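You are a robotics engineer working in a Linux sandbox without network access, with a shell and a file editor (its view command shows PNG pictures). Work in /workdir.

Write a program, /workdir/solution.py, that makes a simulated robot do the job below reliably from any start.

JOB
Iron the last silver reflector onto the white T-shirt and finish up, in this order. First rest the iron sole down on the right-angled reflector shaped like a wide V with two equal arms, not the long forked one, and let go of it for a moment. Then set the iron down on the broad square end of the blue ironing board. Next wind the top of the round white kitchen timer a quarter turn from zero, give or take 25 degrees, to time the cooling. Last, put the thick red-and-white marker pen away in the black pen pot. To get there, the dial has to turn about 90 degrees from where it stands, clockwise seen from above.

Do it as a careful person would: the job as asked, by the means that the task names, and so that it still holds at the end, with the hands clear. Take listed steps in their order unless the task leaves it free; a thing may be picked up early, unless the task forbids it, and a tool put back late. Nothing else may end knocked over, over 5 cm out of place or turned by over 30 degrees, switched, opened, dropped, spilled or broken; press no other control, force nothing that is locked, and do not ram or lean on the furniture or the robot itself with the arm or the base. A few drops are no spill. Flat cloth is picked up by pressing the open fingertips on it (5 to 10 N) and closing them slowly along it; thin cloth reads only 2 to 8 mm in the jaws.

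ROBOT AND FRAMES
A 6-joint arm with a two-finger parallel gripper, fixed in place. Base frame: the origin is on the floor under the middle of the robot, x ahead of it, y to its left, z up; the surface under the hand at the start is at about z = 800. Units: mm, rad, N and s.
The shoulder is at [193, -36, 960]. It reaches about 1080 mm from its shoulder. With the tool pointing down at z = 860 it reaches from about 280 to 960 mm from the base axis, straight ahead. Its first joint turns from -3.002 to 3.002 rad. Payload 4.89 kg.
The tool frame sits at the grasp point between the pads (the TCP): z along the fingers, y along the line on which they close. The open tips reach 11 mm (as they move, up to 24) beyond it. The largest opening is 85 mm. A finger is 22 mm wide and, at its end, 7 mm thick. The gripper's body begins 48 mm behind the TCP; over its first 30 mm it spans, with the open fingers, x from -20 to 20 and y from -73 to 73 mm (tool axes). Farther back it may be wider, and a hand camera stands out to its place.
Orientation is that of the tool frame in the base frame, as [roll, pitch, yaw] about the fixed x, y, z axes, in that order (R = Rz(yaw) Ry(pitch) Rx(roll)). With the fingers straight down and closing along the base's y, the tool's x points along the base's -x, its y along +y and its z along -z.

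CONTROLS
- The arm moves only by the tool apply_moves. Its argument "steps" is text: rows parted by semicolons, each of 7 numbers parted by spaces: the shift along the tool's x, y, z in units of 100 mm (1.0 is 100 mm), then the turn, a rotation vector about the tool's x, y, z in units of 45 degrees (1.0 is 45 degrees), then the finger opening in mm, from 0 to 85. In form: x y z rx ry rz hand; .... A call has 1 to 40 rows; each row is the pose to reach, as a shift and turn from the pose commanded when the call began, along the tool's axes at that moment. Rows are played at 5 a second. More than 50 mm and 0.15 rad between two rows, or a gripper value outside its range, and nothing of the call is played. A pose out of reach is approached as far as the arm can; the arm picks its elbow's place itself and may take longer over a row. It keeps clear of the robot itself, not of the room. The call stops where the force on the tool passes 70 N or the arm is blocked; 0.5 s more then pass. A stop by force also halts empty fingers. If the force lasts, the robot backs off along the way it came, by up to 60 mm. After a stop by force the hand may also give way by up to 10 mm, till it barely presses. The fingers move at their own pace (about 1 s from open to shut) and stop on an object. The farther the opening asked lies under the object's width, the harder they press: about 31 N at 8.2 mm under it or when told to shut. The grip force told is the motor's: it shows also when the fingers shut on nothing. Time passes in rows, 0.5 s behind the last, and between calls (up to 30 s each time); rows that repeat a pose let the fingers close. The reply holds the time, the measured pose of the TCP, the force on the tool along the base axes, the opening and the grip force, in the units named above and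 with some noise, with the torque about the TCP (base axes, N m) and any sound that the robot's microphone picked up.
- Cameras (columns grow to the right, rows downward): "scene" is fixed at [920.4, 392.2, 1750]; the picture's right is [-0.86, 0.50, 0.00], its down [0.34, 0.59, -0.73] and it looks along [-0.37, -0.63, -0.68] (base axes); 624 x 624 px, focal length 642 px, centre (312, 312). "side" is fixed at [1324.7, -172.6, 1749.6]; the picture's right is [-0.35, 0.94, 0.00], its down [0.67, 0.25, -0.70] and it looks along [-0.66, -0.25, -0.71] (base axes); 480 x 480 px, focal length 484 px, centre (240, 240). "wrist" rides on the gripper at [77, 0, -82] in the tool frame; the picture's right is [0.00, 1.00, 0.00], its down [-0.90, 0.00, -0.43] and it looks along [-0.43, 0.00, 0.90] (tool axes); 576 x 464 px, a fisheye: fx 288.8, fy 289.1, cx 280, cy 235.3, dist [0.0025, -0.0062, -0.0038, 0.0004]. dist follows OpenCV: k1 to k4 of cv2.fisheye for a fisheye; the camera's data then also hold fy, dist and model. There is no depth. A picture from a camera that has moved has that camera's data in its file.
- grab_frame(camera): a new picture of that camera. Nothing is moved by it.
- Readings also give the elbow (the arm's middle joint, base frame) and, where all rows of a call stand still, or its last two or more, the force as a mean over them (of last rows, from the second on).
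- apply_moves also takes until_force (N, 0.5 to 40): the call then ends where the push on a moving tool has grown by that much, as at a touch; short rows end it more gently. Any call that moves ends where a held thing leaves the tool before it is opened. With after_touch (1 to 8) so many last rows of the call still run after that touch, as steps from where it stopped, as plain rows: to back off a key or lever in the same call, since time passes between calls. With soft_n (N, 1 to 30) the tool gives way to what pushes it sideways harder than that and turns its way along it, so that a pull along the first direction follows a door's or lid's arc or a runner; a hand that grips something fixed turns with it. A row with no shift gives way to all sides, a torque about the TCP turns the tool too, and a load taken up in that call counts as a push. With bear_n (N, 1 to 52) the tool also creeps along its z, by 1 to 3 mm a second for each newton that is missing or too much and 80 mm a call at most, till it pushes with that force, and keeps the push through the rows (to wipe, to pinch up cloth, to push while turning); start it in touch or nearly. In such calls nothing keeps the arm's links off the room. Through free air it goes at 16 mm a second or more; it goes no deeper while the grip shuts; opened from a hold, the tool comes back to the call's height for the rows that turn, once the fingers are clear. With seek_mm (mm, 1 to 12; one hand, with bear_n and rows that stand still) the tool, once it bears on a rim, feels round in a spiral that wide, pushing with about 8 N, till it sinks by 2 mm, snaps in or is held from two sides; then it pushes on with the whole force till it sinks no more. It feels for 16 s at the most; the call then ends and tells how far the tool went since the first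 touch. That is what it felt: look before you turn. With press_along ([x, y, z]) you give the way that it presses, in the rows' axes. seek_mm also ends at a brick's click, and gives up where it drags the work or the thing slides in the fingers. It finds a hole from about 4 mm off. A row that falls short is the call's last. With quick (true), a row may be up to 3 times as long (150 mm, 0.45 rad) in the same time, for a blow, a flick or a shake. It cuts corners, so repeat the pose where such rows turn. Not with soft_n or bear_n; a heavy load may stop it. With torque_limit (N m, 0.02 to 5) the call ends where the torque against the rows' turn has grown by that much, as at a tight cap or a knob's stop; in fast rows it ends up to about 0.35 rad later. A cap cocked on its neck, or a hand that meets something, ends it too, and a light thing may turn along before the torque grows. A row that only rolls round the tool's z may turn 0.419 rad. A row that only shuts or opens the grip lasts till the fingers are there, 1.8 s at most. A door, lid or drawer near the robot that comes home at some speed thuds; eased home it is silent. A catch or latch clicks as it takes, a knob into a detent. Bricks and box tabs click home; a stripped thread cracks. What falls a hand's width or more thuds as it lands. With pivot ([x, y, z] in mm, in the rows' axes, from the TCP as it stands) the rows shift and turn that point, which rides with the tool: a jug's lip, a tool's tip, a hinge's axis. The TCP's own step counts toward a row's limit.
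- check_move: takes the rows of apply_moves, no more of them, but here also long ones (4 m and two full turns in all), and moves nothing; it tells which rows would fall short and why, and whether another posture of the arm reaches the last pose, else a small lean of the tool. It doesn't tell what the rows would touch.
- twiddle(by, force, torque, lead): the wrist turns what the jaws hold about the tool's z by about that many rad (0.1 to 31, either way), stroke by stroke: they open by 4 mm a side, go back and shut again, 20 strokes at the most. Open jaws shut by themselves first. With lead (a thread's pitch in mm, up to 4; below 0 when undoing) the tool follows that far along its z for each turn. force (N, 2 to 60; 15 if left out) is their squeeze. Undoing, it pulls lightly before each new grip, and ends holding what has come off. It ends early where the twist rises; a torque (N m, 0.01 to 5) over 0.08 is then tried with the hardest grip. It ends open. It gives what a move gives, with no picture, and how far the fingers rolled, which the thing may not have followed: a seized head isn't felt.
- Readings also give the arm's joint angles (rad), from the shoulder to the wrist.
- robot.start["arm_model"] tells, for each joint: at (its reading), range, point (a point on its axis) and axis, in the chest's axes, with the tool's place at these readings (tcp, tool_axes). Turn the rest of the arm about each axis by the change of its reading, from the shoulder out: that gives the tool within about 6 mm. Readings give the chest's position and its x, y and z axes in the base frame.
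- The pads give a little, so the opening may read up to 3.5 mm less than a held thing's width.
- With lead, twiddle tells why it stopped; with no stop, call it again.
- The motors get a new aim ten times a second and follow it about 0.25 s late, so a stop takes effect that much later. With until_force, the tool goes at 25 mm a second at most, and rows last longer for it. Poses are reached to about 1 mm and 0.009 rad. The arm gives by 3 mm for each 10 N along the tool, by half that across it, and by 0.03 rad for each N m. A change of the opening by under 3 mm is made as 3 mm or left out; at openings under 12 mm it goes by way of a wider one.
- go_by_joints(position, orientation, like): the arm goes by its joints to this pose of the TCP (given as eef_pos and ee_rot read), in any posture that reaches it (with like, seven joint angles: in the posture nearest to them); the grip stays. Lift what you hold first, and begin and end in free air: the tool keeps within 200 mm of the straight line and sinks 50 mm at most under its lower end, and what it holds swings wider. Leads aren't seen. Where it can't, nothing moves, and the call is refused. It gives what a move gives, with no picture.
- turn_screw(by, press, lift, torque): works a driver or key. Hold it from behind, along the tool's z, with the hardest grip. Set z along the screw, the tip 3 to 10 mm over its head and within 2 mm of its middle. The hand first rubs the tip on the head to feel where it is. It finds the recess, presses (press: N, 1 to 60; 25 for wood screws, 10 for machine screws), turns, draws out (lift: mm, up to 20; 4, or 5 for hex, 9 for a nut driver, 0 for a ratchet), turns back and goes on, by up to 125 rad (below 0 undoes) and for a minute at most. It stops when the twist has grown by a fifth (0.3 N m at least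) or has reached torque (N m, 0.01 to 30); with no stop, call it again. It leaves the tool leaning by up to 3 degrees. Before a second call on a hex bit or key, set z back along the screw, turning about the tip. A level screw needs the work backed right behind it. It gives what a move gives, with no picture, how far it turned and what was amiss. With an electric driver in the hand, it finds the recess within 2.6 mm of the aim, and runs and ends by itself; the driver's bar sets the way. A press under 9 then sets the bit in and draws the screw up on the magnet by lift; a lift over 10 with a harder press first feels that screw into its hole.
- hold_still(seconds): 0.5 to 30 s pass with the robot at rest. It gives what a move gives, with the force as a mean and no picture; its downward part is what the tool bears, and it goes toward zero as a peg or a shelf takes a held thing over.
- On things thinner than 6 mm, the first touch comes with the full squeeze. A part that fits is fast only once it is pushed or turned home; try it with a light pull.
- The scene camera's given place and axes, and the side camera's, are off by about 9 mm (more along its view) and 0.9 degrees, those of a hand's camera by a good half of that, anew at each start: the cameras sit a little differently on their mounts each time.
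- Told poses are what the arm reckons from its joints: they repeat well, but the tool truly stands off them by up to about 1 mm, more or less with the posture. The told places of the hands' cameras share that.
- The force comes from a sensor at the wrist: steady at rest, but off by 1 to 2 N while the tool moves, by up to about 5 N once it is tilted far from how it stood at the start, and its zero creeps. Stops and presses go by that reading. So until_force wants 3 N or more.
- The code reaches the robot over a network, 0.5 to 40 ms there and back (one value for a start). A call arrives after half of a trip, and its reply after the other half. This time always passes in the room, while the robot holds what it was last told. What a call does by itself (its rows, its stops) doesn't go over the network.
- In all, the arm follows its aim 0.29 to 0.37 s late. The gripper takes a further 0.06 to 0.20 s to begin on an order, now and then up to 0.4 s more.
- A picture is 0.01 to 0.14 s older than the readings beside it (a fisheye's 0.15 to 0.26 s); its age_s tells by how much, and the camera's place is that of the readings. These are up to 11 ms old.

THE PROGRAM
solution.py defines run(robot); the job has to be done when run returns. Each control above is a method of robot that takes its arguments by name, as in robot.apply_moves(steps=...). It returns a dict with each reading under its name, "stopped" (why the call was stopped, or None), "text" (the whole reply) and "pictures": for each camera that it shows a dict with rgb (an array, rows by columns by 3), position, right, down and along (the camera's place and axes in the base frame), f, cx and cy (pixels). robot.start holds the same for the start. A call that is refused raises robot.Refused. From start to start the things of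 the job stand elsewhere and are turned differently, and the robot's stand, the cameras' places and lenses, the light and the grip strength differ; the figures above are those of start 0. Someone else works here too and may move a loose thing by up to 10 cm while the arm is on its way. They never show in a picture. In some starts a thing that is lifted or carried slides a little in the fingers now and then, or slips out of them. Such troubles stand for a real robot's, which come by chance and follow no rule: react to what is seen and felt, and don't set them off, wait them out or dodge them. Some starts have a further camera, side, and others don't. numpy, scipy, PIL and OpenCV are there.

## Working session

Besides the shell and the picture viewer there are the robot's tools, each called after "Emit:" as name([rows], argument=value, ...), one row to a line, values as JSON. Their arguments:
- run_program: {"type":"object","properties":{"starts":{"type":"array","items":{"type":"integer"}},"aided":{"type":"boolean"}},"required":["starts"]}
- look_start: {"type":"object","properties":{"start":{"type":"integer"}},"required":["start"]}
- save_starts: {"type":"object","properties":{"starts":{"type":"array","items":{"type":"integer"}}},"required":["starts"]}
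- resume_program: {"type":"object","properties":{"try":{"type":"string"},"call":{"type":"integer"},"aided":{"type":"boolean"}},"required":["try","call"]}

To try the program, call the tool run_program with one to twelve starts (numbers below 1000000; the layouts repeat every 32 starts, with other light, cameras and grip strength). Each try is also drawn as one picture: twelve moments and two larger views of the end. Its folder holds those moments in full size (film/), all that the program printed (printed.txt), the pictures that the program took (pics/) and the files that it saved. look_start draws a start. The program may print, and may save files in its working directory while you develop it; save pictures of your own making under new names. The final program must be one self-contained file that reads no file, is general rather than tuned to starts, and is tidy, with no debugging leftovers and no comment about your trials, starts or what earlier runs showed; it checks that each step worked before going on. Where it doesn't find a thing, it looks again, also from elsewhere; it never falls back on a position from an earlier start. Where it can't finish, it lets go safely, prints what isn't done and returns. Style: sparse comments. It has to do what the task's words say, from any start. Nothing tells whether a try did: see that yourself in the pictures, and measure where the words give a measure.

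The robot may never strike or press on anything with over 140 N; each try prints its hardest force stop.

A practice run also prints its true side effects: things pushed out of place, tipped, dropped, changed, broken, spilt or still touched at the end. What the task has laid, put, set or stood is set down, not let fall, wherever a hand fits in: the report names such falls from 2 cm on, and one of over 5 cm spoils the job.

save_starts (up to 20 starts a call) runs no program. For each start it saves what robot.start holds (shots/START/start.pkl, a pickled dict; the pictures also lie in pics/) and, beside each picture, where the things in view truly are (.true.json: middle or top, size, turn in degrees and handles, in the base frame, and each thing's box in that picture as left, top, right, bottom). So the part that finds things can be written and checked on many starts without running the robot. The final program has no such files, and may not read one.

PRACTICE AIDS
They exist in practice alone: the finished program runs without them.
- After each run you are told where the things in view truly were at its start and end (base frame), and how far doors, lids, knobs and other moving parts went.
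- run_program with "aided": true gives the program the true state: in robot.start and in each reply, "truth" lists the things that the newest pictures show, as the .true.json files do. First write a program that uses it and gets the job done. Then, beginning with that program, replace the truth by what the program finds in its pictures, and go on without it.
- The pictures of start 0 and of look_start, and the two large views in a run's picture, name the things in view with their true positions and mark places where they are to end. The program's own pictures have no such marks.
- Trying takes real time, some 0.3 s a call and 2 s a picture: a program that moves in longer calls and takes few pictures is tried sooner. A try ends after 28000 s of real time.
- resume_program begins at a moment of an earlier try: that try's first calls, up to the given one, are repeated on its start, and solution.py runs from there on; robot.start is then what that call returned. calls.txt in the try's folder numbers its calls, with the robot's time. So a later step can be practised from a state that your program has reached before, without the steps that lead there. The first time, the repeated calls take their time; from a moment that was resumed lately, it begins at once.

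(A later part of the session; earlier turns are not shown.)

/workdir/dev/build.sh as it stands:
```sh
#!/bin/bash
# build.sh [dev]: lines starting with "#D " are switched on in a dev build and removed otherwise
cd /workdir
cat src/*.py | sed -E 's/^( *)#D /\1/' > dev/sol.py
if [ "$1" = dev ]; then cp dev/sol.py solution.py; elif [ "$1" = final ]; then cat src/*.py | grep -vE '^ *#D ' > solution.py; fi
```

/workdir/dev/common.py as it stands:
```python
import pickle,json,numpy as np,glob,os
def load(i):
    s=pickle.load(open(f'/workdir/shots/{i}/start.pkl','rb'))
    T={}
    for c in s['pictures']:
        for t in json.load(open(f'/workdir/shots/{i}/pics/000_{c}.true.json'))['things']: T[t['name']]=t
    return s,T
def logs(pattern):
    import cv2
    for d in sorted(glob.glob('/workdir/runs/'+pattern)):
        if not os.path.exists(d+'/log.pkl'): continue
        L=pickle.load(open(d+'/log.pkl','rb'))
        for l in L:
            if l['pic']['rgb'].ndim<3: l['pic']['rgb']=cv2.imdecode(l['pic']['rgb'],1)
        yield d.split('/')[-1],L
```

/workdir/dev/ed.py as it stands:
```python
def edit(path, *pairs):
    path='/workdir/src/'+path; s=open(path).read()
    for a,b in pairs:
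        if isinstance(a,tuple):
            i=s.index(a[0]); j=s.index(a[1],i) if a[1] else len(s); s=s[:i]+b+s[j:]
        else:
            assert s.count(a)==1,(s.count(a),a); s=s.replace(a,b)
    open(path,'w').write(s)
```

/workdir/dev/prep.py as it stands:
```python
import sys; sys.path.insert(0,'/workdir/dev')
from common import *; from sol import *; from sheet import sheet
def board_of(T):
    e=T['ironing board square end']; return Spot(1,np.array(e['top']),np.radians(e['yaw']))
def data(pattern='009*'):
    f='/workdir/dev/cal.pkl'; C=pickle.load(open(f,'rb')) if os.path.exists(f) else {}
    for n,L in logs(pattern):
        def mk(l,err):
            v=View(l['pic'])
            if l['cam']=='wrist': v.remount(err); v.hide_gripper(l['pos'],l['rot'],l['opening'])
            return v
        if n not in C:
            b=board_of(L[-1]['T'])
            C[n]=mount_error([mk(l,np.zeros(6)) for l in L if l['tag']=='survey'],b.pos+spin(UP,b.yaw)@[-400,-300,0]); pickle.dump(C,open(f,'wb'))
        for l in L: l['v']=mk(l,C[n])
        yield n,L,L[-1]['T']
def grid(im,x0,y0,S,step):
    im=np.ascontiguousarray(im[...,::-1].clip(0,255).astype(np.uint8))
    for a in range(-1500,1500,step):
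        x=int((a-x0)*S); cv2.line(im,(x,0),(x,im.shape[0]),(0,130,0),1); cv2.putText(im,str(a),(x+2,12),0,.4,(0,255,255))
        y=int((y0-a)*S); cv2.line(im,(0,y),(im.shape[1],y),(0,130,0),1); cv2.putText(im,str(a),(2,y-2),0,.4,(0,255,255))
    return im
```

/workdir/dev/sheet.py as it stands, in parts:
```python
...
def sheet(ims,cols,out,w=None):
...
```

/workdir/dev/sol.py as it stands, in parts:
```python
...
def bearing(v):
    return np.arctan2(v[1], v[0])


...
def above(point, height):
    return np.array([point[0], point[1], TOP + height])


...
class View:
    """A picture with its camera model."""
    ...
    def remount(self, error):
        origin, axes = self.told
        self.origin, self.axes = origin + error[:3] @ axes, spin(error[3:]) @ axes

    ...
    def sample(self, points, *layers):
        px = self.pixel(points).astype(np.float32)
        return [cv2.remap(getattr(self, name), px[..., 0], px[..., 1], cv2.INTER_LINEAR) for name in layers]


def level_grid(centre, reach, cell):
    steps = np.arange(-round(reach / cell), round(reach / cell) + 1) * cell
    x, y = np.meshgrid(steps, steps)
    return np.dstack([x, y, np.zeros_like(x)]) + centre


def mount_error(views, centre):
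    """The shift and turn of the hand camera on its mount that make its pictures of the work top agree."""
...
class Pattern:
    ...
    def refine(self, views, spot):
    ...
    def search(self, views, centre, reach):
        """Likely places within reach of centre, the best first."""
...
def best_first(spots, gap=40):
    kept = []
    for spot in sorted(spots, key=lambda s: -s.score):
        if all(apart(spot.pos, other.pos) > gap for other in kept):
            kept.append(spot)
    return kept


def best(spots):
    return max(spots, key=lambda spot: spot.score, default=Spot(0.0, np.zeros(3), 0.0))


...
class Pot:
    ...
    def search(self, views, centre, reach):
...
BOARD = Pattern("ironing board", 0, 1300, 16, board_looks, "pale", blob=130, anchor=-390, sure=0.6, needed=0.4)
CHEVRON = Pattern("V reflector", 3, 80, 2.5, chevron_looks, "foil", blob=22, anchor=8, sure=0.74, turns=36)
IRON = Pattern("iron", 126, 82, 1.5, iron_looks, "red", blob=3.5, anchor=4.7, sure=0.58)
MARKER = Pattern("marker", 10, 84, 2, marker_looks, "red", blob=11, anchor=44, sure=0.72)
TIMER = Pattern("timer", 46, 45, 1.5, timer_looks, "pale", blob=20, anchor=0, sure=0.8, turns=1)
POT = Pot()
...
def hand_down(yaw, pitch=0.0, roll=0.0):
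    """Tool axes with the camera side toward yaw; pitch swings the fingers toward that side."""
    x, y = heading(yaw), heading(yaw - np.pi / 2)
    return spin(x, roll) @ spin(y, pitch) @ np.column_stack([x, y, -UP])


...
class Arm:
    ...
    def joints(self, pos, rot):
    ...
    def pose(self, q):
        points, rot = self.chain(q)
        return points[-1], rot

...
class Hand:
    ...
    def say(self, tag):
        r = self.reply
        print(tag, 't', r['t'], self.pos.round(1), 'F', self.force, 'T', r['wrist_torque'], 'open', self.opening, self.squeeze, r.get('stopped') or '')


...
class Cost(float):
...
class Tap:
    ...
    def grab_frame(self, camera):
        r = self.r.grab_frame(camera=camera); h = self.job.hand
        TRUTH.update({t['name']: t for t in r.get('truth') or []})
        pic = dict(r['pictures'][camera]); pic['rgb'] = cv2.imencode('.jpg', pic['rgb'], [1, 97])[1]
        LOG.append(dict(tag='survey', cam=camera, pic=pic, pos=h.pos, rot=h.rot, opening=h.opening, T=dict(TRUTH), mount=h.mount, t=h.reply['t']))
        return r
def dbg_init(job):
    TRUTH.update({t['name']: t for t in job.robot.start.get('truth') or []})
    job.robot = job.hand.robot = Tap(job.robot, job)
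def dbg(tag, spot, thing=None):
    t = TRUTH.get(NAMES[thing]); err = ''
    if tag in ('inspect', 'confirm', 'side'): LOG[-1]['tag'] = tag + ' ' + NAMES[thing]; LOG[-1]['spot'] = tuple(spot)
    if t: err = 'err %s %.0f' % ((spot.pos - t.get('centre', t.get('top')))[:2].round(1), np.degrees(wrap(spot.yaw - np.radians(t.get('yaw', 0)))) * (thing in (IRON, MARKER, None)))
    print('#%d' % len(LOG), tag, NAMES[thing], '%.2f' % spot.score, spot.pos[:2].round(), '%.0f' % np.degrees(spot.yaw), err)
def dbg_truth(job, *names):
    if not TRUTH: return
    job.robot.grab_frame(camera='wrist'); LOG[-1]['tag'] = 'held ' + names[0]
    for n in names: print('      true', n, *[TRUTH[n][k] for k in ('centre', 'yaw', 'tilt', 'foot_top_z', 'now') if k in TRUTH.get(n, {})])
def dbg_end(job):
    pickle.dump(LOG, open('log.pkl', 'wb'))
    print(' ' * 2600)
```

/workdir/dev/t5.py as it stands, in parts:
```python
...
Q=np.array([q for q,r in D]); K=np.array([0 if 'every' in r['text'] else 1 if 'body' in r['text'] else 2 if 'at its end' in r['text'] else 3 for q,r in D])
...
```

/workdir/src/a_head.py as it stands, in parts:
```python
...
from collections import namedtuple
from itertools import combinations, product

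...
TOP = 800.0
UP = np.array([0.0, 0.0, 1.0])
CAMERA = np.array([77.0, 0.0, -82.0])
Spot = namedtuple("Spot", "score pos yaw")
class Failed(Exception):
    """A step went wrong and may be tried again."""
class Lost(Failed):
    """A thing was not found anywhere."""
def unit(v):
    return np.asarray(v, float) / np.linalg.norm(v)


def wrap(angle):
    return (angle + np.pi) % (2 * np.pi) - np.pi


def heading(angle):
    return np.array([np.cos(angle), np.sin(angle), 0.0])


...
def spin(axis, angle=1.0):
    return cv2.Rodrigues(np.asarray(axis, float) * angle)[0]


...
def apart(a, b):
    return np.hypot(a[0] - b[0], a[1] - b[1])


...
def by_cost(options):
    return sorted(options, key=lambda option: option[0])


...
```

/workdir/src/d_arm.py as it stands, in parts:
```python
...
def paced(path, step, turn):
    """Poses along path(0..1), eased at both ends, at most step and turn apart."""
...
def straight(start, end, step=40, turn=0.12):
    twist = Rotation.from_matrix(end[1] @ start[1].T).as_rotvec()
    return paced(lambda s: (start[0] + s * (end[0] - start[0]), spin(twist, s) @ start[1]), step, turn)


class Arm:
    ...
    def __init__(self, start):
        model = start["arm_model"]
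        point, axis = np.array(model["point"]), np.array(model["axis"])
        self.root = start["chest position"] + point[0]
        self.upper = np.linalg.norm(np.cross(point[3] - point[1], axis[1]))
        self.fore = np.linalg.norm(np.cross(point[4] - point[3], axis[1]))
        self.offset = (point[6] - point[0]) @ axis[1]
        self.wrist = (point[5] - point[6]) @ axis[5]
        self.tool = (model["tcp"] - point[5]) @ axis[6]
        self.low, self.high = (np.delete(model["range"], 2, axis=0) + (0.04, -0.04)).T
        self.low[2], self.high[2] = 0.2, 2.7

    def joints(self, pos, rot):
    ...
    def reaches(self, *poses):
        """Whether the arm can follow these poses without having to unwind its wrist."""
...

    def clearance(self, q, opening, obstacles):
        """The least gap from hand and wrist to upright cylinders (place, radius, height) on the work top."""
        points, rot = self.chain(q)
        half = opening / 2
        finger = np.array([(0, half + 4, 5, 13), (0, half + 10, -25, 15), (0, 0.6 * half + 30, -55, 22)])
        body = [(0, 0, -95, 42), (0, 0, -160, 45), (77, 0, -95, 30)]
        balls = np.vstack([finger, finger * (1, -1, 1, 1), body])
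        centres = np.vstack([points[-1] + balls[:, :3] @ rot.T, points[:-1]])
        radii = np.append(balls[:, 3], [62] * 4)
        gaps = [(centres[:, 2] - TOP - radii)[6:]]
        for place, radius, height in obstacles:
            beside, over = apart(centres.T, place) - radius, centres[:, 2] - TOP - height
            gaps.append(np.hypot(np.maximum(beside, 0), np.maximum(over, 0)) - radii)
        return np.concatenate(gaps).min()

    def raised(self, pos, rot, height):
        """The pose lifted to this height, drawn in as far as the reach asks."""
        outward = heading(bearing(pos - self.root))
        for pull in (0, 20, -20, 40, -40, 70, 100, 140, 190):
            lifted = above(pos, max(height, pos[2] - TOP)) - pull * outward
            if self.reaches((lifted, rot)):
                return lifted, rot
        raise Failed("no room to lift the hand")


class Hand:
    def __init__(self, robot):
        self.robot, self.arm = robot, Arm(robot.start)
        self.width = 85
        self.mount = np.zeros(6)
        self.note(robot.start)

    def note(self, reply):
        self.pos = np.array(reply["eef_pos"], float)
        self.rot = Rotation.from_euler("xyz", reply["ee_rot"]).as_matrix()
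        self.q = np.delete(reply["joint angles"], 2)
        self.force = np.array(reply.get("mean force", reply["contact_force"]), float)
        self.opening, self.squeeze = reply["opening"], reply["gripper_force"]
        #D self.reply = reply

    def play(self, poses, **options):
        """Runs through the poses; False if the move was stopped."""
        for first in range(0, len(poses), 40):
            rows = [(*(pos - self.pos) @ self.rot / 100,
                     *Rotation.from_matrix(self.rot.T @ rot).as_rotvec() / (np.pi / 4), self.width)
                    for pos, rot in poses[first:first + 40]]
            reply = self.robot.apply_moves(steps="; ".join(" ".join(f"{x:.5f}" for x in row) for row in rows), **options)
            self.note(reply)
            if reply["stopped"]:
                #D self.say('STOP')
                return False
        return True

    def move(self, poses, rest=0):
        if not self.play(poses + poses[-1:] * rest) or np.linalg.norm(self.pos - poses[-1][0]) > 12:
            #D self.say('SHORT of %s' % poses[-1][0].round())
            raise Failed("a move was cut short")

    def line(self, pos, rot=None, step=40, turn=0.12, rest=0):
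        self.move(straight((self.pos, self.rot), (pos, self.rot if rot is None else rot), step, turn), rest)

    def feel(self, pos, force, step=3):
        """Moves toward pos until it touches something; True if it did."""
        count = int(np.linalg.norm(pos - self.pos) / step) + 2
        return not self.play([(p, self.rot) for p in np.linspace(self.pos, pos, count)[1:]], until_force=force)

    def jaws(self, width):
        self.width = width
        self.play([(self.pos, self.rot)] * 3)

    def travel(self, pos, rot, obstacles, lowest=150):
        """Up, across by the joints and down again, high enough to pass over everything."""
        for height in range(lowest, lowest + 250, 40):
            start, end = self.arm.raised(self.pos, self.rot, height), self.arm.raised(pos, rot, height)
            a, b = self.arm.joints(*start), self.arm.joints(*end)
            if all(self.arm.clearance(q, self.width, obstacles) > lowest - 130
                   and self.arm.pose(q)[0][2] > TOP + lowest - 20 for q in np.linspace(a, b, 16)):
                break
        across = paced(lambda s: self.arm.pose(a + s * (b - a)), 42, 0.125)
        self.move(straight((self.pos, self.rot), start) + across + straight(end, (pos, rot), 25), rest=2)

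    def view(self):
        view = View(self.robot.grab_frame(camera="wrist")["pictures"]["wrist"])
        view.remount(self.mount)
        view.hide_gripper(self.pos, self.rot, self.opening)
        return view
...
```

View /workdir/pics/sv.png

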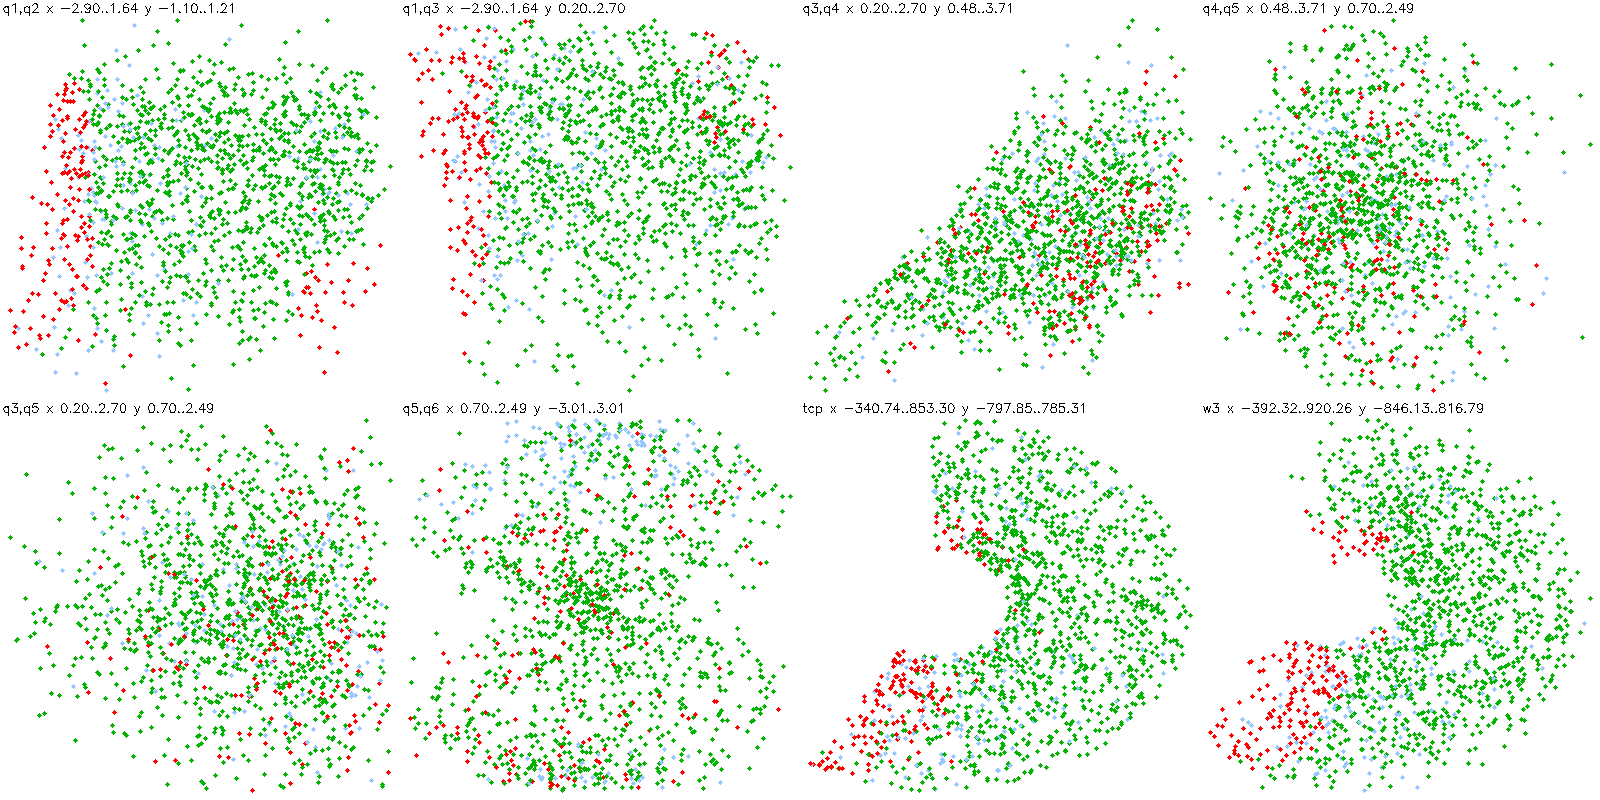

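```bash
cd /workdir && cat >> dev/t5.py <<'E'
m=K<2; Qm,Km=Q[m],K[m]
def gap(p,Q):
    px,py,off,back=p[:4]
    ah=px*np.cos(Q[:,0])+py*np.sin(Q[:,0]); le=-px*np.sin(Q[:,0])+py*np.cos(Q[:,0])
    e=425*np.sin(Q[:,1])
    return np.hypot(ah-np.clip(ah,np.minimum(e,0),np.maximum(e,0)),le-off)
from scipy.optimize import differential_evolution
f=lambda p: np.logaddexp(0,(gap(p,Qm)-p[4])*np.where(Km==1,1,-1)/2).clip(0,4).sum()
r=differential_evolution(f,[(-400,0),(-250,250),(133,134),(0,1),(50,250)],seed=1); p=r.x; print(p,r.fun)
g=gap(p,Qm)-p[4]
for q,k,x in zip(Qm,Km,g):
    if (k==1)!=(x<0): print(k,q,round(x),a.pose(q)[0].round())
print('ok min q1',np.sort(Qm[Km==0,0])[:5])
for q,r in D:
    if 'joint 3' in r['text']: print(q)
for i in range(32):
    s,T=load(i)
    if 'pen pot' in T:
        c=np.array(T['pen pot']['centre']); q=a.joints(above(c,150),hand_down(bearing(c)+3)); 
        if q[0]<-1.6: print(i,c,q[:3],s['joint angles'][:2])
print(min(load(i)[0]['joint angles'][0] for i in range(40)))
E
python3 dev/t5.py; cat > dev/t4.py <<'E'
from prep import *
ims=[]
for n,L in logs('011_start[046]'):
    k=[i for i,l in enumerate(L) if l['tag']=='confirm pen pot'][0]
    k=[i for i,l in enumerate(L) if l['tag']=='inspect pen pot' and i>k][0]
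    ims+=[L[i]['pic']['rgb'][...,::-1] for i in (k+1,k+2)]
sheet(ims,6,'pics/sv.png',320)
E
python3 dev/t4.py
```

```text
Counter({'6': 167, '3': 1})
set()
[ -5.36 -23.37 134.     0.26 130.43] 219.1307455068939
1 [ 1.19 -0.57  2.03  1.59  1.73  2.26] 7 [  82.  305. 1141.]
1 [ 1.45 -0.44  2.11  1.76  2.14 -1.57] 1 [  95.  324. 1109.]
0 [-1.99  0.23  1.77  1.93  1.58 -2.4 ] -1 [ -40. -542.  964.]
1 [ 1.14 -0.42  2.43  2.29  2.24 -2.  ] 8 [ 212.  294. 1025.]
0 [-2.05  0.84  1.17  2.    1.94 -2.2 ] -2 [-252. -705.  848.]
1 [ 0.74 -0.4   1.93  0.9   1.41 -0.1 ] 17 [  64.  240. 1115.]
0 [-1.96  0.08  1.7   2.05  1.78 -2.73] 0 [ -81. -566. 1098.]
1 [-1.96 -0.02  2.38  1.69  1.47 -2.86] 2 [ 133. -239.  855.]
1 [ 0.8  -0.83  2.46  2.04  2.35  0.68] 16 [ 252.  145. 1106.]
1 [-1.76 -1.06  2.49  1.3   1.27  1.15] 7 [ 245. -123.  979.]
1 [ 0.54 -0.59  2.29  1.9   1.71  0.81] 21 [ 264.  241. 1051.]
1 [ 0.71 -0.65  2.59  2.41  1.72 -2.85] 18 [227. 273. 984.]
1 [ 1.09 -0.55  2.49  1.79  1.69 -1.79] 10 [ 61. 233. 930.]
1 [-1.99 -0.47  2.26  2.05  1.29 -0.78] 1 [ 102. -398. 1053.]
1 [ 1.01 -0.86  2.55  1.94  1.77  2.79] 11 [106. 235. 988.]
1 [-1.88 -0.75  2.63  1.37  1.22  0.56] 4 [ 249. -124.  905.]
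1 [ 0.79 -0.41  2.38  1.9   1.33  0.03] 16 [118. 330. 957.]
1 [ 0.3  -0.26  2.36  1.4   1.37 -2.91] 24 [151. 219. 926.]
1 [ 0.65 -0.37  2.61  2.39  1.38 -0.88] 19 [184. 319. 895.]
1 [-1.92  0.4   1.92  2.43  1.61 -2.8 ] 1 [ -23. -588.  859.]
1 [ 0.94 -0.43  2.26  2.04  1.17 -1.08] 13 [  80.  415. 1048.]
1 [ 0.7  -0.36  2.48  1.85  2.01 -1.84] 18 [209. 167. 914.]
1 [-1.46 -0.88  2.69  1.85  0.78  1.79] 13 [ 381. -124.  970.]
1 [-1.94 -0.21  2.25  1.61  1.14 -2.87] 2 [ 183. -329.  957.]
0 [-2.19  0.87  0.4   0.77  1.06  0.55] -6 [-131. -704. 1120.]
0 [-2.24 -0.77  2.65  2.08  0.72 -0.87] -5 [ 181. -359. 1011.]
1 [-2.01 -0.12  2.53  2.67  1.92  0.17] 1 [ -50. -355.  897.]
0 [-1.96  0.76  1.14  1.65  1.57  1.09] 0 [ -81. -698.  880.]
0 [-2.01  1.05  0.31  0.48  1.63 -0.05] -2 [-101. -620. 1024.]
1 [ 0.59 -0.64  1.94  1.28  1.33  1.48] 20 [ 137.  282. 1169.]
1 [ 0.61 -0.49  2.06  1.29  2.14  1.5 ] 20 [ 249.  135. 1110.]
1 [-1.91 -0.33  2.14  2.32  1.71  0.25] 3 [   4. -457. 1110.]
1 [-1.52 -0.59  2.69  1.4   1.11 -2.65] 12 [304. -28. 886.]
1 [ 0.77 -0.61  1.98  1.28  1.46  2.68] 17 [ 105.  268. 1139.]
0 [-2.04  1.2   0.38  0.94  1.79 -0.04] -2 [-196. -686.  858.]
0 [1.64 0.3  1.7  1.57 2.32 1.74] -1 [  57.  500. 1000.]
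0 [-2.04  0.89  0.85  1.29  2.35 -0.97] -2 [-302. -637.  962.]
1 [-1.93  0.58  1.61  2.12  2.18  1.69] 0 [-167. -598.  883.]
1 [-1.91 -0.15  2.01  1.75  1.63 -0.53] 3 [  44. -402. 1018.]
1 [ 0.76 -0.57  1.91  1.3   1.87 -1.47] 17 [ 193.  212. 1176.]
1 [-1.97 -0.29  1.94  1.46  1.4  -2.45] 2 [  96. -364. 1081.]
1 [ 0.89 -0.32  2.31  2.27  1.15 -1.2 ] 14 [ 120.  441. 1015.]
1 [ 0.73  0.03  1.87  1.05  1.36 -2.96] 19 [ 139.  318. 1026.]
1 [-1.94 -0.26  2.42  1.73  2.29  2.18] 2 [ -48. -207.  946.]
0 [-2.14 -0.6   2.56  2.72  1.4  -0.18] -2 [  15. -397. 1056.]
1 [ 1.37 -0.34  2.18  1.85  1.82  1.98] 3 [  56.  347. 1025.]
1 [ 0.64 -0.46  2.04  1.85  2.04 -1.79] 19 [ 330.  233. 1154.]
0 [-2.03  0.76  1.06  1.23  1.05 -2.57] -2 [   5. -685.  941.]
1 [ 0.62 -0.49  2.08  1.59  1.58  1.79] 20 [ 222.  276. 1083.]
0 [-1.96  0.71  1.41  2.49  1.81  0.54] 0 [-166. -763.  895.]
0 [-2.51 -0.88  2.34  1.4   1.39 -1.89] -11 [  46. -231. 1032.]
1 [ 0.87 -0.49  1.95  1.75  1.62  0.16] 15 [ 194.  348. 1175.]
1 [ 1.35 -0.48  2.    1.26  2.16  2.  ] 4 [ 113.  234. 1139.]
0 [-1.96  0.08  2.1   2.82  2.16  0.64] 0 [-149. -514. 1057.]
1 [ 1.08 -0.49  1.96  1.63  1.39 -0.84] 10 [  56.  373. 1156.]
0 [-2.29 -0.84  2.35  1.49  1.23  0.22] -6 [ 112. -269. 1037.]
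0 [-2.18 -0.72  2.26  1.67  1.07 -1.78] -4 [ 127. -339. 1096.]
1 [ 0.69 -0.5   2.05  1.56  2.14 -1.58] 18 [ 283.  186. 1138.]
1 [-1.96 -0.08  2.37  2.72  2.28  0.96] 2 [-123. -388. 1001.]
1 [ 1.2  -0.31  1.99  1.42  1.76  1.77] 7 [  83.  307. 1066.]
1 [ 0.82 -0.66  2.47  2.27  1.72 -1.94] 16 [ 205.  297. 1034.]
0 [-2.13  0.85  1.06  1.02  1.52  0.04] -4 [-116. -557.  883.]
1 [-1.98 -0.16  2.01  1.78  1.91  1.76] 1 [ -47. -382. 1037.]
1 [-2.01 -0.06  2.26  2.07  1.94 -2.87] 1 [ -54. -348.  919.]
0 [-1.97  0.83  0.53  1.21  1.16 -1.92] -1 [ -22. -794. 1097.]
1 [ 0.57 -0.76  2.04  1.3   1.41  1.26] 20 [ 124.  247. 1142.]
1 [ 0.66 -0.46  2.41  2.08  1.44  0.48] 19 [200. 318. 969.]
1 [ 0.85 -0.99  2.5   2.1   1.99  1.13] 15 [ 193.  206. 1092.]
1 [-2.02 -0.45  1.91  1.63  1.52 -2.24] 0 [  42. -374. 1161.]
1 [ 0.98 -0.71  2.14  1.84  1.98 -1.8 ] 12 [ 191.  262. 1173.]
ok min q1 [-2.51 -2.29 -2.24 -2.19 -2.18]
[-1.82  0.66  0.97  1.81  2.22  1.46]
0 [ 178. -459.  849.] [-1.61  0.03  2.05] [-1.831, -0.093]
2 [  53. -490.  849.] [-1.86  0.07  2.01] [-1.051, 0.023]
8 [  84. -502.  849.] [-1.79  0.1   1.98] [-1.817, -0.11]
10 [  67. -674.  849.] [-1.76  0.48  1.47] [-1.73, -0.159]
14 [  16. -483.  849.] [-1.94  0.06  2.03] [-0.737, -0.3]
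18 [  28. -573.  849.] [-1.86  0.26  1.78] [-1.262, 0.04]
26 [ 144. -428.  849.] [-1.69 -0.06  2.15] [-1.285, -0.019]
28 [ 122. -530.  849.] [-1.71  0.17  1.9 ] [-1.726, -0.202]
30 [ 132. -429.  849.] [-1.72 -0.07  2.15] [-1.258, 0.038]
-1.836
```

View /workdir/pics/sv.png

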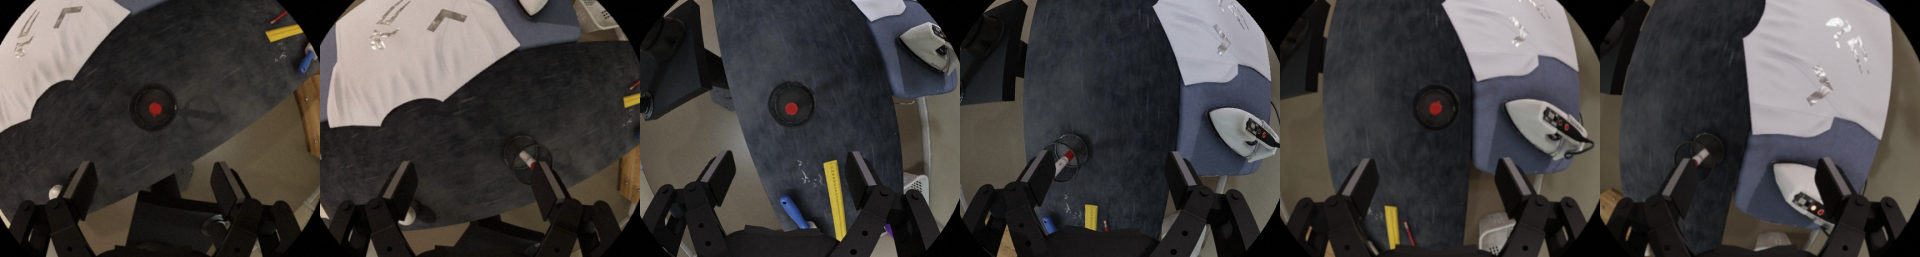

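```bash
cd /workdir/dev && python3 - <<'E'
from ed import edit
edit('d_arm.py',
("        self.low[2], self.high[2] = 0.2, 2.7\n","        self.low[0] = -1.9  # the mast stands behind the shoulder\n        self.low[2], self.high[2] = 0.2, 2.7\n"),
("def clearance(self, q, opening, obstacles):","def clearance(self, q, opening, obstacles, load=()):"),
("finger * (1, -1, 1, 1), body])","finger * (1, -1, 1, 1), body, *load])"),
(("        outward = heading(bearing(pos - self.root))","class Hand"),'''        inward = bearing(self.root - pos)
        for pull, angle in product((0, 20, 40, 70, 100, 140, 190), np.radians([0, 180, 90, -90])):
            lifted = above(pos, max(height, pos[2] - TOP)) + pull * heading(inward + angle)
            if self.reaches((lifted, rot)):
                return lifted, rot
        return None


'''),
("        self.width = 85\n        self.mount","        self.width, self.load = 85, []\n        self.mount"),
(("    def play(self","            self.note(reply)"),'''    def rows(self, poses):
        rows = [(*(pos - self.pos) @ self.rot / 100, *Rotation.from_matrix(self.rot.T @ rot).as_rotvec() / (np.pi / 4),
                 self.width) for pos, rot in poses]
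        return "; ".join(" ".join(f"{x:.5f}" for x in row) for row in rows)

    def allows(self, poses):
        stride = len(poses) // 40 + 1
        return "fall short" not in self.robot.check_move(steps=self.rows(poses[::-stride][::-1]))["text"]

    def play(self, poses, **options):
        """Runs through the poses; False if the move was stopped."""
        for first in range(0, len(poses), 40):
            reply = self.robot.apply_moves(steps=self.rows(poses[first:first + 40]), **options)
'''),
(("    def travel(self","    def view(self"),'''    def route(self, pos, rot, obstacles):
        """Up, across by the joints and down again, high enough to pass over everything."""
        obstacles = obstacles + [(pos, np.inf, 90)]
        for height in range(140, 420, 30):
            start, end = self.arm.raised(self.pos, self.rot, height), self.arm.raised(pos, rot, height)
            if not (start and end):
                continue
            a, b = self.arm.joints(*start), self.arm.joints(*end)
            if all(self.arm.clearance(q, self.width, obstacles, self.load) > 15 for q in np.linspace(a, b, 20)):
                across = paced(lambda s: self.arm.pose(a + s * (b - a)), 42, 0.125)
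                return straight((self.pos, self.rot), start) + across + straight(end, (pos, rot), 25)
        return None

'''))
E
cat > /workdir/src/e_job.py <<'E'

# ---------------------------------------------------------------- the job

BULK = {IRON: (115, 150), TIMER: (33, 62), POT: (42, 100)}
IRON_WEIGHT = 12
WINDING = np.radians(100)  # the dial runs back while the marker is put away
MARKER_LENGTH = 135

Plan = namedtuple("Plan", "cost poses")


class Job:
    def __init__(self, robot):
        self.robot = robot
        self.hand = Hand(robot)
        self.arm = self.hand.arm
        self.board, self.views = None, []
        self.known, self.seen = {}, set()
        self.held = self.marker_grasp = self.rested = None
        self.bad_grasps = []
        self.wound = 0.0

    def obstacles(self, but=None):
        found = [(self.known[thing].pos, *BULK[thing]) for thing in BULK if thing in self.known and thing is not but]
        if self.marker_grasp and not self.held:
            found.append((self.known[POT].pos, 55, 140))
        return found

    def on_board(self, x, y):
        return self.board.pos + spin(UP, self.board.yaw) @ (x, y, 0)

    def begin(self, plans, what):
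        """Goes to the first pose of the first plan that the arm can follow, and returns its poses."""
        for plan in islice(plans, 60):
            route = self.hand.route(*plan.poses[0], self.obstacles())
            if route and self.hand.allows(route + plan.poses):
                #D if what != 'a place to look from': print('plan', what, round(plan.cost, 1), getattr(plan.cost, 'what', ''))
                self.hand.move(route, rest=2)
                return plan.poses
            #D print('refused', what, bool(route), self.arm.joints(*plan.poses[0]))
        raise Failed(f"the arm cannot reach {what}")

    def check_grip(self):
        if self.hand.opening < 13:
            raise Failed(f"the {self.held.name} slipped out")

    def let_go(self):
        hand = self.hand
        if self.held:
            self.known[self.held] = Spot(0, hand.pos, 0)
        self.held, hand.load = None, []
        hand.jaws(np.clip(hand.opening + 18, 45, 85))
        #D dbg_truth(self, 'iron', 'laundry marker')
        hand.play(straight((hand.pos, hand.rot), (hand.pos - 70 * hand.rot[:, 2], hand.rot), step=15))
        hand.width = 85

    def recover(self):
        """Frees the hand after a mishap, setting down whatever it still holds."""
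        hand = self.hand
        if self.held is MARKER and hand.opening > 13:
            pos, rot = self.marker_grasp
            if hand.play(hand.route(pos + 30 * UP, rot, self.obstacles()) or []):
                hand.feel(above(hand.pos, 20), 5)
        elif self.held is IRON and hand.opening > 13:
            self.lower_iron()
        if self.held or hand.width < 85 or hand.pos[2] < TOP + 70:
            self.let_go()
        if IRON in self.known:
            self.known[IRON] = self.known[IRON]._replace(score=0)

    def attempt(self, step, tries=8):
        for left in reversed(range(tries)):
            try:
                return step()
            except (Failed, self.robot.Refused) as trouble:
                print(f"Trouble: {trouble}.")
                self.recover()
                if isinstance(trouble, Lost) or not left:
                    raise

    # ---- looking

    def viewpoints(self, target, distance, way, turns):
        inward = bearing(self.arm.root - target)
        for extra in (0, 60, 120, 200):
            plans = []
            for turn, pitch, roll in product(turns, np.linspace(-0.45, 0.9, 10), (-0.4, -0.2, 0, 0.2, 0.4)):
                rot = hand_down(inward + turn, pitch, roll)
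                sight = rot @ unit((-0.3, 0, 0.95))
                pos = target - (distance + extra) * sight - rot @ CAMERA
                q = self.arm.joints(pos, rot)
                if q is not None and q[2] < 2.55 and pos[2] > TOP + 130:
                    cost = 6 * (1 - sight @ way) + 0.3 * roll ** 2 + 0.1 * np.abs(q - self.hand.q).max()
                    plans.append((cost, q, (pos, rot)))
            clear = (Plan(cost, [pose]) for cost, q, pose in by_cost(plans)
                     if self.arm.clearance(q, self.hand.width, self.obstacles(), self.hand.load) > 25)
            yield from islice(clear, 0, 45, 3)

    def look_at(self, target, distance=270, aslant=(0, 0, 0), turns=np.radians(range(0, 360, 30))):
        """A picture of target from overhead, or aslant, as nearly as the arm allows."""
        self.begin(self.viewpoints(target, distance, unit(aslant - UP), turns), "a place to look from")
        return self.hand.view()

    def room_views(self):
        cameras = [camera for camera in self.robot.start["pictures"] if camera != "wrist"]
        return [View(self.robot.grab_frame(camera=camera)["pictures"][camera]) for camera in cameras]

    def find_board(self):
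        views = self.room_views()
        for angle in (-0.6, 0, -1.2, 0.6, 1.2):
            self.board = best(BOARD.search(views, self.arm.root + (450, 0, 0), 1000))
            if self.board.score > BOARD.sure:
                return
            views.append(self.look_at(above(self.arm.root + 650 * heading(angle), 0), 480))
        raise Lost("the ironing board was not found")

    def survey(self, turn=0.7):
        """Pictures of the table and the board from all along them."""
        near = np.sign((self.arm.root - self.board.pos) @ heading(self.board.yaw + np.pi / 2))
        places = ((-30, 380), (-200, 120), (-450, 380), (-750, 330), (-800, 60))
        return [self.look_at(self.on_board(x, near * y), 420, turns=[-turn * (-1) ** k])
                for k, (x, y) in enumerate(places)]

    def look_round(self):
        self.find_board()
        #D dbg('board0', self.board)
        self.views = self.survey()
        middle = self.on_board(-400, 0)
        self.hand.mount = mount_error(self.views, (2 * middle + self.arm.root) / 3)
        for view in self.views:
            view.remount(self.hand.mount)
        self.board = best(BOARD.search(self.views, middle, 300) + [BOARD.refine(self.views, self.board)])
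        #D dbg('board', self.board)
        for thing in BULK:
            hint = best(self.hints(thing))
            #D dbg('hint', hint, thing)
            if hint.score > 0.8 * thing.sure:
                self.known[thing] = hint

    def hints(self, thing):
        groups = [self.views] + ([] if thing is POT else [[view] for view in self.views])
        spots = [spot for group in groups for spot in thing.search(group, self.on_board(-450, 0), 800)]
        return [spot for spot in best_first(spots, 80) if 200 < apart(spot.pos, self.arm.root) < 1150]

    def inspect(self, thing, place):
        """A close look at a place, and others from aside as long as the thing is in doubt."""
        for slant, angle in ((0, 0), (0.1, 0), (0.3, 1.4), (0.3, -1.4)):
            aslant = slant * heading(bearing(place - self.arm.root) + angle)
            spot = best(thing.search([self.look_at(above(place, thing.height), aslant=aslant)], place, 190))
            #D dbg('inspect', spot, thing)
            if spot.score > thing.sure and apart(spot.pos, place) < 60:
                return spot
            if spot.score < 0.6 * thing.sure:
                break
            if spot.score > 0.85 * thing.sure:
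                place = spot.pos
        return None

    def places_to_try(self, thing):
        if thing in self.known:
            yield self.known[thing].pos
        if thing not in self.seen:
            yield from (hint.pos for hint in self.hints(thing)[:1])
        for turn in (-0.7, 1.5):
            self.views = self.survey(turn) + self.room_views()
            yield from (hint.pos for hint in self.hints(thing)[:3])

    def locate(self, thing):
        """Where a close look finds the thing now."""
        for place in self.places_to_try(thing):
            spot = self.inspect(thing, place)
            if spot:
                self.known[thing] = spot
                self.seen.add(thing)
                return spot
        raise Lost(f"the {thing.name} was not found")

    def confirm(self, thing):
        """A last look just before the hand closes in; returns the small correction to the thing's place."""
        view, last = self.hand.view(), self.known[thing]
        spot = best(thing.search([view], last.pos, 130) + [thing.refine([view], last)])
        #D dbg('confirm', spot, thing)
        turned = thing is not TIMER and abs(wrap(spot.yaw - last.yaw)) > 0.08
        if spot.score < 0.8 * thing.sure or apart(spot.pos, last.pos) > 10 or turned:
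            raise Failed(f"the {thing.name} is no longer where it was")
        return spot.pos - last.pos

    # ---- the iron

    def iron_plans(self, iron, goal, leeway):
        """Grasps of the handle, the least slanted first, with ways to goal that keep the cord behind the iron."""
        handle = above(iron.pos - 22 * heading(iron.yaw), 111)
        lifted = handle + 42 * UP + 15 * heading(bearing(self.arm.root - handle))
        inward = heading(bearing(self.arm.root - goal))
        askew = wrap(iron.yaw - bearing(inward))
        options = []
        for back, pitch, roll in product((0, 1), range(-15, 41, 5), range(-30, 31, 3)):
            rot = hand_down(iron.yaw + back * np.pi, *np.radians([pitch, roll]))
            grasp = [(handle - 70 * rot[:, 2], rot), (handle, rot), (lifted, rot)]
            if (back or pitch <= 25) and self.arm.reaches(*grasp):
                slant = abs(roll) / 6 + (roll / 12) ** 2 + (pitch / (22 if back and pitch > 0 else 14)) ** 2
                slant += 3 * sum(rot[:, 2] @ tried > 0.97 for tried in self.bad_grasps)
                for end, shift in product(np.radians(range(-180, 181, 10)), np.linspace(0, leeway, 4)):
                    cost = slant + 2.5 * np.sin(end) ** 2 + 0.8 * abs(end) + 0.3 * abs(end - askew) + (shift / 16) ** 2
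                    #D cost = Cost(cost, (back, pitch, roll, round(np.degrees(end)), round(np.degrees(end - askew)), int(shift)))
                    options.append((cost, grasp, end - askew, shift))
        for cost, grasp, turn, shift in by_cost(options):
            rot = grasp[0][1]
            over, end = above(goal + shift * inward - 17 * heading(iron.yaw + turn), 153), spin(UP, turn) @ rot
            if self.arm.reaches((over, end), (over - 50 * UP, end), (over - 40 * UP - 70 * end[:, 2], end)):
                way = paced(lambda s: (lifted + s * (over - lifted), spin(UP, s * turn) @ rot), 28, 0.09)
                if self.arm.reaches(*grasp, *way):
                    yield Plan(cost, grasp + way)

    def carry_iron(self, goal, leeway):
        hand = self.hand
        _, (handle, rot), lifted, *way = self.begin(self.iron_plans(self.known[IRON], goal, leeway), "the iron")
        handle = handle + self.confirm(IRON)
        roll = abs(rot[2, 1])
        hand.width = 46 + 22 * roll
        hand.line(handle - 30 * rot[:, 2], step=8)
        if hand.feel(handle, 25, step=5):
            self.bad_grasps.append(rot[:, 2])
            raise Failed("something is in the way of the iron's handle")
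        hand.line(handle)
        #D hand.say('at handle')
        hand.jaws(0)
        #D hand.say('gripped roll %.2f' % roll)
        if not 26 < hand.opening < (34.5 + 10 * roll if len(self.bad_grasps) < 2 else 42):
            self.bad_grasps.append(rot[:, 2])
            #D dbg_truth(self, 'iron')
            raise Failed("the fingers missed the iron's handle or caught its cord")
        self.held = IRON
        hand.line(*lifted, step=8, rest=2)
        #D hand.say('lifted'); dbg_truth(self, 'iron')
        self.check_grip()
        hand.move(way, rest=2)
        #D hand.say('over'); dbg_truth(self, 'iron')
        self.check_grip()
        self.lower_iron()
        #D hand.say('down')
        self.check_grip()
        self.let_go()
        self.bad_grasps = []

    def lower_iron(self):
        """Down until the board bears all of its weight."""
        hand = self.hand
        unloaded = hand.force[2] + IRON_WEIGHT
        hand.feel(above(hand.pos, 104), 8)
        for _ in range(8):
            if hand.force[2] > unloaded or hand.opening < 20 or hand.pos[2] < TOP + 106:
                break
            hand.play([(hand.pos - 2.5 * UP, hand.rot)] * 3)

    def move_iron(self, goal, leeway):
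        if not self.known[IRON].score:
            self.locate(IRON)
        self.carry_iron(goal, leeway)
        self.robot.hold_still(seconds=1.5)
        if apart(self.locate(IRON).pos, goal) > leeway + 22:
            raise Failed("the iron does not stand where it should")

    def press_reflector(self):
        if CHEVRON not in self.seen:
            self.locate(CHEVRON)
        if IRON not in self.seen:
            self.locate(IRON)
        self.move_iron(self.known[CHEVRON].pos, 6)
        self.rested = self.known[IRON].pos

    def park_iron(self):
        if self.rested is None:
            self.press_reflector()
        self.move_iron(self.on_board(8, 0), 30)
        if apart(self.locate(CHEVRON).pos, self.rested) > 40:
            self.rested = None
            raise Failed("the reflector was not under the iron")

    # ---- the timer

    def pointer_bearing(self, first):
        """Which way the red mark on the timer's base faces, or None if no side shows it."""
        timer = self.known[TIMER]
        onward = -1 if self.hand.q[5] < 0 else 1
        for side in first + onward * np.radians([0, 80, 160, -120, -60]):
            poses = [(above(timer.pos + 35 * heading(side), height), hand_down(side, pitch))
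                     for height, pitch in ((132, -0.45), (120, -0.2), (110, 0), (100, 0.2))]
            routes = (self.hand.route(*pose, self.obstacles()) for pose in poses if self.arm.reaches(pose)
                      and self.arm.clearance(self.arm.joints(*pose), 85, self.obstacles()) > 15)
            route = next((route for route in routes if route and self.hand.allows(route)), None)
            if route is None:
                continue
            self.hand.move(route, rest=2)
            view = self.hand.view()
            seen = TIMER.refine([view], timer)
            #D dbg('side', seen, TIMER)
            if seen.score < 0.4 or apart(seen.pos, timer.pos) > 20:
                raise Failed("the timer is no longer where it was")
            middle = seen.pos - heading(side) * ((seen.pos - timer.pos) @ heading(side))
            angles = side + np.radians(np.arange(-60, 61))
            wall = [[above(middle + 31 * heading(angle), z) for angle in angles] for z in range(22, 33)]
            red = view.sample(np.array(wall), "red")[0].mean(axis=0)
            #D print('pointer', round(np.degrees(side)), red.max().round(2), red.argmax() - 60)
            if red.max() > 0.08 and max(red[0], red[-1]) < red.max() / 2:
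                return np.average(angles, weights=red * (red > red.max() / 2))
        return None

    def grip_dial(self, sweep):
        hand = self.hand
        grip = above(self.known[TIMER].pos, 59)
        plans = []
        for yaw in np.radians(range(0, 360, 10)):
            poses = [(grip + 70 * UP, hand_down(yaw))]
            poses += [(grip - 5 * UP, hand_down(yaw + turn)) for turn in np.linspace(0, sweep + 0.05, 7)]
            if self.arm.reaches(*poses):
                joints = [self.arm.joints(*pose) for pose in poses]
                gap = min(self.arm.clearance(q, 85, self.obstacles(but=TIMER)) for q in joints)
                plans.append(Plan(max(30 - gap, 0) + abs(joints[0][5] - hand.q[5]), poses))
        rot = self.begin(by_cost(plans), "the timer")[0][1]
        grip += self.confirm(TIMER) / 2
        self.known[TIMER] = Spot(0, above(grip, TIMER.height), 0)
        if hand.feel(grip, 6, step=5):
            raise Failed("something is in the way of the timer")
        # A first squeeze across the later one centres the timer under the hand.
        hand.jaws(55)
        hand.jaws(82)
        hand.line(grip, spin(UP, sweep) @ rot)
        hand.jaws(45)
        #D hand.say('gripped'); dbg_truth(self, 'dial', 'kitchen timer')
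        if not 54 < hand.opening < 68:
            raise Failed("the fingers missed the timer")

    def turn_dial(self, angle):
        hand = self.hand
        self.grip_dial(max(angle, 1.5))
        # Bearing down keeps the loose base from turning along.
        push, rest = min(0.65 * hand.squeeze, 19), hand.force[2]
        for _ in range(3):
            depth = min(0.3 * (push - hand.force[2] + rest), hand.pos[2] - TOP - 53)
            if depth > 0.3:
                hand.line(hand.pos - depth * UP, step=2, rest=2)
        #D hand.say('pressed')
        start = hand.pos, hand.rot
        hand.play(straight(start, (hand.pos - angle * UP, spin(UP, -angle) @ hand.rot), turn=0.08))
        self.wound += wrap(bearing(start[1][:, 0]) - bearing(hand.rot[:, 0]))
        #D hand.say('turned'); dbg_truth(self, 'dial', 'kitchen timer')
        hand.line(hand.pos + 0.3 * max(hand.force[2] - rest, 0) * UP)
        hand.jaws(85)
        hand.line(above(hand.pos, 130), step=20)

    def wind_timer(self):
        self.locate(TIMER)
        before = self.pointer_bearing(bearing(self.hand.rot[:, 0]))
        for _ in range(4):
            if self.wound > WINDING - np.radians(14):
                return
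            self.turn_dial(WINDING - self.wound)
            after = None if before is None else self.pointer_bearing(before)
            if after is not None:
                self.wound -= wrap(before - after)
            #D print('wound', np.degrees(self.wound).round(1), before is not None, after is not None)
            before = after
        raise Failed("the timer's base turns along")

    # ---- the marker

    def marker_plans(self, marker):
        """Slanted grasps near one end, from which a swing of the hand stands the marker up."""
        plans = []
        for yaw, pitch in product(marker.yaw + np.array([0, np.pi]), np.radians([45, 38, 52, 30, 22])):
            pos = above(marker.pos - (44 + 23 * np.sin(pitch) - 11 * np.cos(pitch)) * heading(yaw),
                        23.3 * np.cos(pitch) + 11 * np.sin(pitch))
            poses = [(pos + lift * UP, hand_down(yaw, pitch)) for lift in (60, 0, -8, 100)]
            if self.arm.reaches(*poses):
                q = self.arm.joints(*poses[1])
                gap = self.arm.clearance(q, 40, self.obstacles())
                cost = max(25 - gap, 0) + 20 * max(q[2] - 2.4, 0) + 10 * abs(pitch - np.pi / 4) + 0.3 * abs(q[5])
                #D cost = Cost(cost, (round(np.degrees(pitch)), round(gap), q))
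                plans.append(Plan(cost, poses))
        return by_cost(plans)

    def pick_marker(self):
        """Returns the marker's far end in the tool frame."""
        hand = self.hand
        marker = self.locate(MARKER)
        pos, rot = self.begin(self.marker_plans(marker), "the marker")[1]
        nudge = self.confirm(MARKER)
        hand.width = 40
        hand.line(pos + nudge + 28 * UP, step=15, rest=2)
        if not hand.feel(pos + nudge - 8 * UP, 4, step=2) or hand.pos[2] > pos[2] + 8:
            raise Failed("the fingers did not get down beside the marker")
        hand.line(hand.pos + 1.5 * UP)
        hand.jaws(0)
        #D hand.say('gripped')
        if not 13 < hand.opening < 26:
            raise Failed("the fingers missed the marker")
        tip = (marker.pos + nudge + MARKER_LENGTH / 2 * heading(bearing(rot[:, 0])) - hand.pos) @ rot
        self.held, self.marker_grasp, hand.load = MARKER, (hand.pos, rot), [(*tip, 10)]
        hand.line(hand.pos + 40 * UP, step=12)
        #D hand.say('lifted')
        return tip

    def pot_plans(self, pot, tip):
        pitch = np.arcsin(self.marker_grasp[1][2, 0]) - np.pi / 2
        plans = []
        for yaw, lean in product(np.radians(range(0, 360, 15)), (0, 0.2)):
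            rot = hand_down(yaw, pitch + lean)
            foot = pot.pos + 50 * lean * heading(yaw)
            poses = [(above(foot, height) - rot @ tip, rot) for height in (130, 30, -6)]
            if self.arm.reaches(*poses, (poses[2][0] - 70 * rot[:, 2], rot)):
                q = self.arm.joints(*poses[2])
                gap = self.arm.clearance(q, 45, self.obstacles(but=POT))
                cost = max(40 - gap, 0) + 20 * max(q[2] - 2.3, 0) + 5 * lean + np.abs(q - self.hand.q).max()
                #D cost = Cost(cost, (lean, round(gap), q))
                plans.append(Plan(cost, poses))
        return by_cost(plans)

    def marker_in_pot(self):
        """Whether two views agree on a red end standing out of the pot."""
        pot = self.locate(POT)
        first = self.hand.view()
        away = unit(pot.pos - first.origin) + 0.6 * heading(bearing(pot.pos - self.on_board(-400, 0)))
        second = self.look_at(pot.pos, aslant=away * (1, 1, 0))
        grid = np.vstack([level_grid(above(pot.pos, z), 60, 2) for z in (115, 123, 131, 139)])
        red = np.minimum(first.sample(grid, "red")[0], second.sample(grid, "red")[0])
        #D print('in pot', (red > 0.1).sum(), apart(first.origin, second.origin).round())
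        return (red > 0.1).sum() > 30

    def stow_marker(self):
        hand = self.hand
        if self.marker_grasp and self.marker_in_pot():
            return
        pot = self.known[POT] if POT in self.seen else self.locate(POT)
        tip = self.pick_marker()
        for _ in range(3):
            self.check_grip()
            _, (inside, _), (bottom, _) = self.begin(self.pot_plans(pot, tip), "the pen pot")
            self.check_grip()
            seen = best(POT.search([hand.view()], pot.pos, 130))
            #D hand.say('over pot'); dbg('confirm', seen, POT); dbg_truth(self, 'laundry marker')
            if seen.score > 0.8 * POT.sure and apart(seen.pos, pot.pos) < 12:
                break
            pot = self.locate(POT)
        else:
            raise Failed("the pen pot is not under the marker")
        if not hand.feel(inside, 4, step=5):
            hand.feel(bottom, 3, step=1.5)
        #D hand.say('in pot'); dbg_truth(self, 'laundry marker')
        self.check_grip()
        if hand.pos[2] > inside[2] + 10:
            raise Failed("the marker did not go into the pen pot")
        self.let_go()
        if not self.marker_in_pot():
            raise Failed("the marker is not in the pen pot")


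def run(robot):
    job = Job(robot)
    #D dbg_init(job)
    steps = [("look round", job.look_round),
             ("rest the iron on the V reflector", job.press_reflector),
             ("set the iron down on the square end of the board", job.park_iron),
             ("wind the timer", job.wind_timer),
             ("put the marker in the pen pot", job.stow_marker)]
    for done, (_, step) in enumerate(steps):
        try:
            job.attempt(step)
        except (Failed, robot.Refused) as trouble:
            print(f"Stopped: {trouble}. Not done:", "; ".join(name for name, _ in steps[done:]))
            break
    else:
        print("All done.")
    #D dbg_end(job)
E
sed -i 's/from itertools import combinations, product/from itertools import combinations, islice, product/' /workdir/src/a_head.py
cd /workdir && dev/build.sh dev && python3 -c "import solution"; ls runs/011_start0
```

```text
calls.txt
film
film.png
log.pkl
pics
printed.txt
solution.py
```

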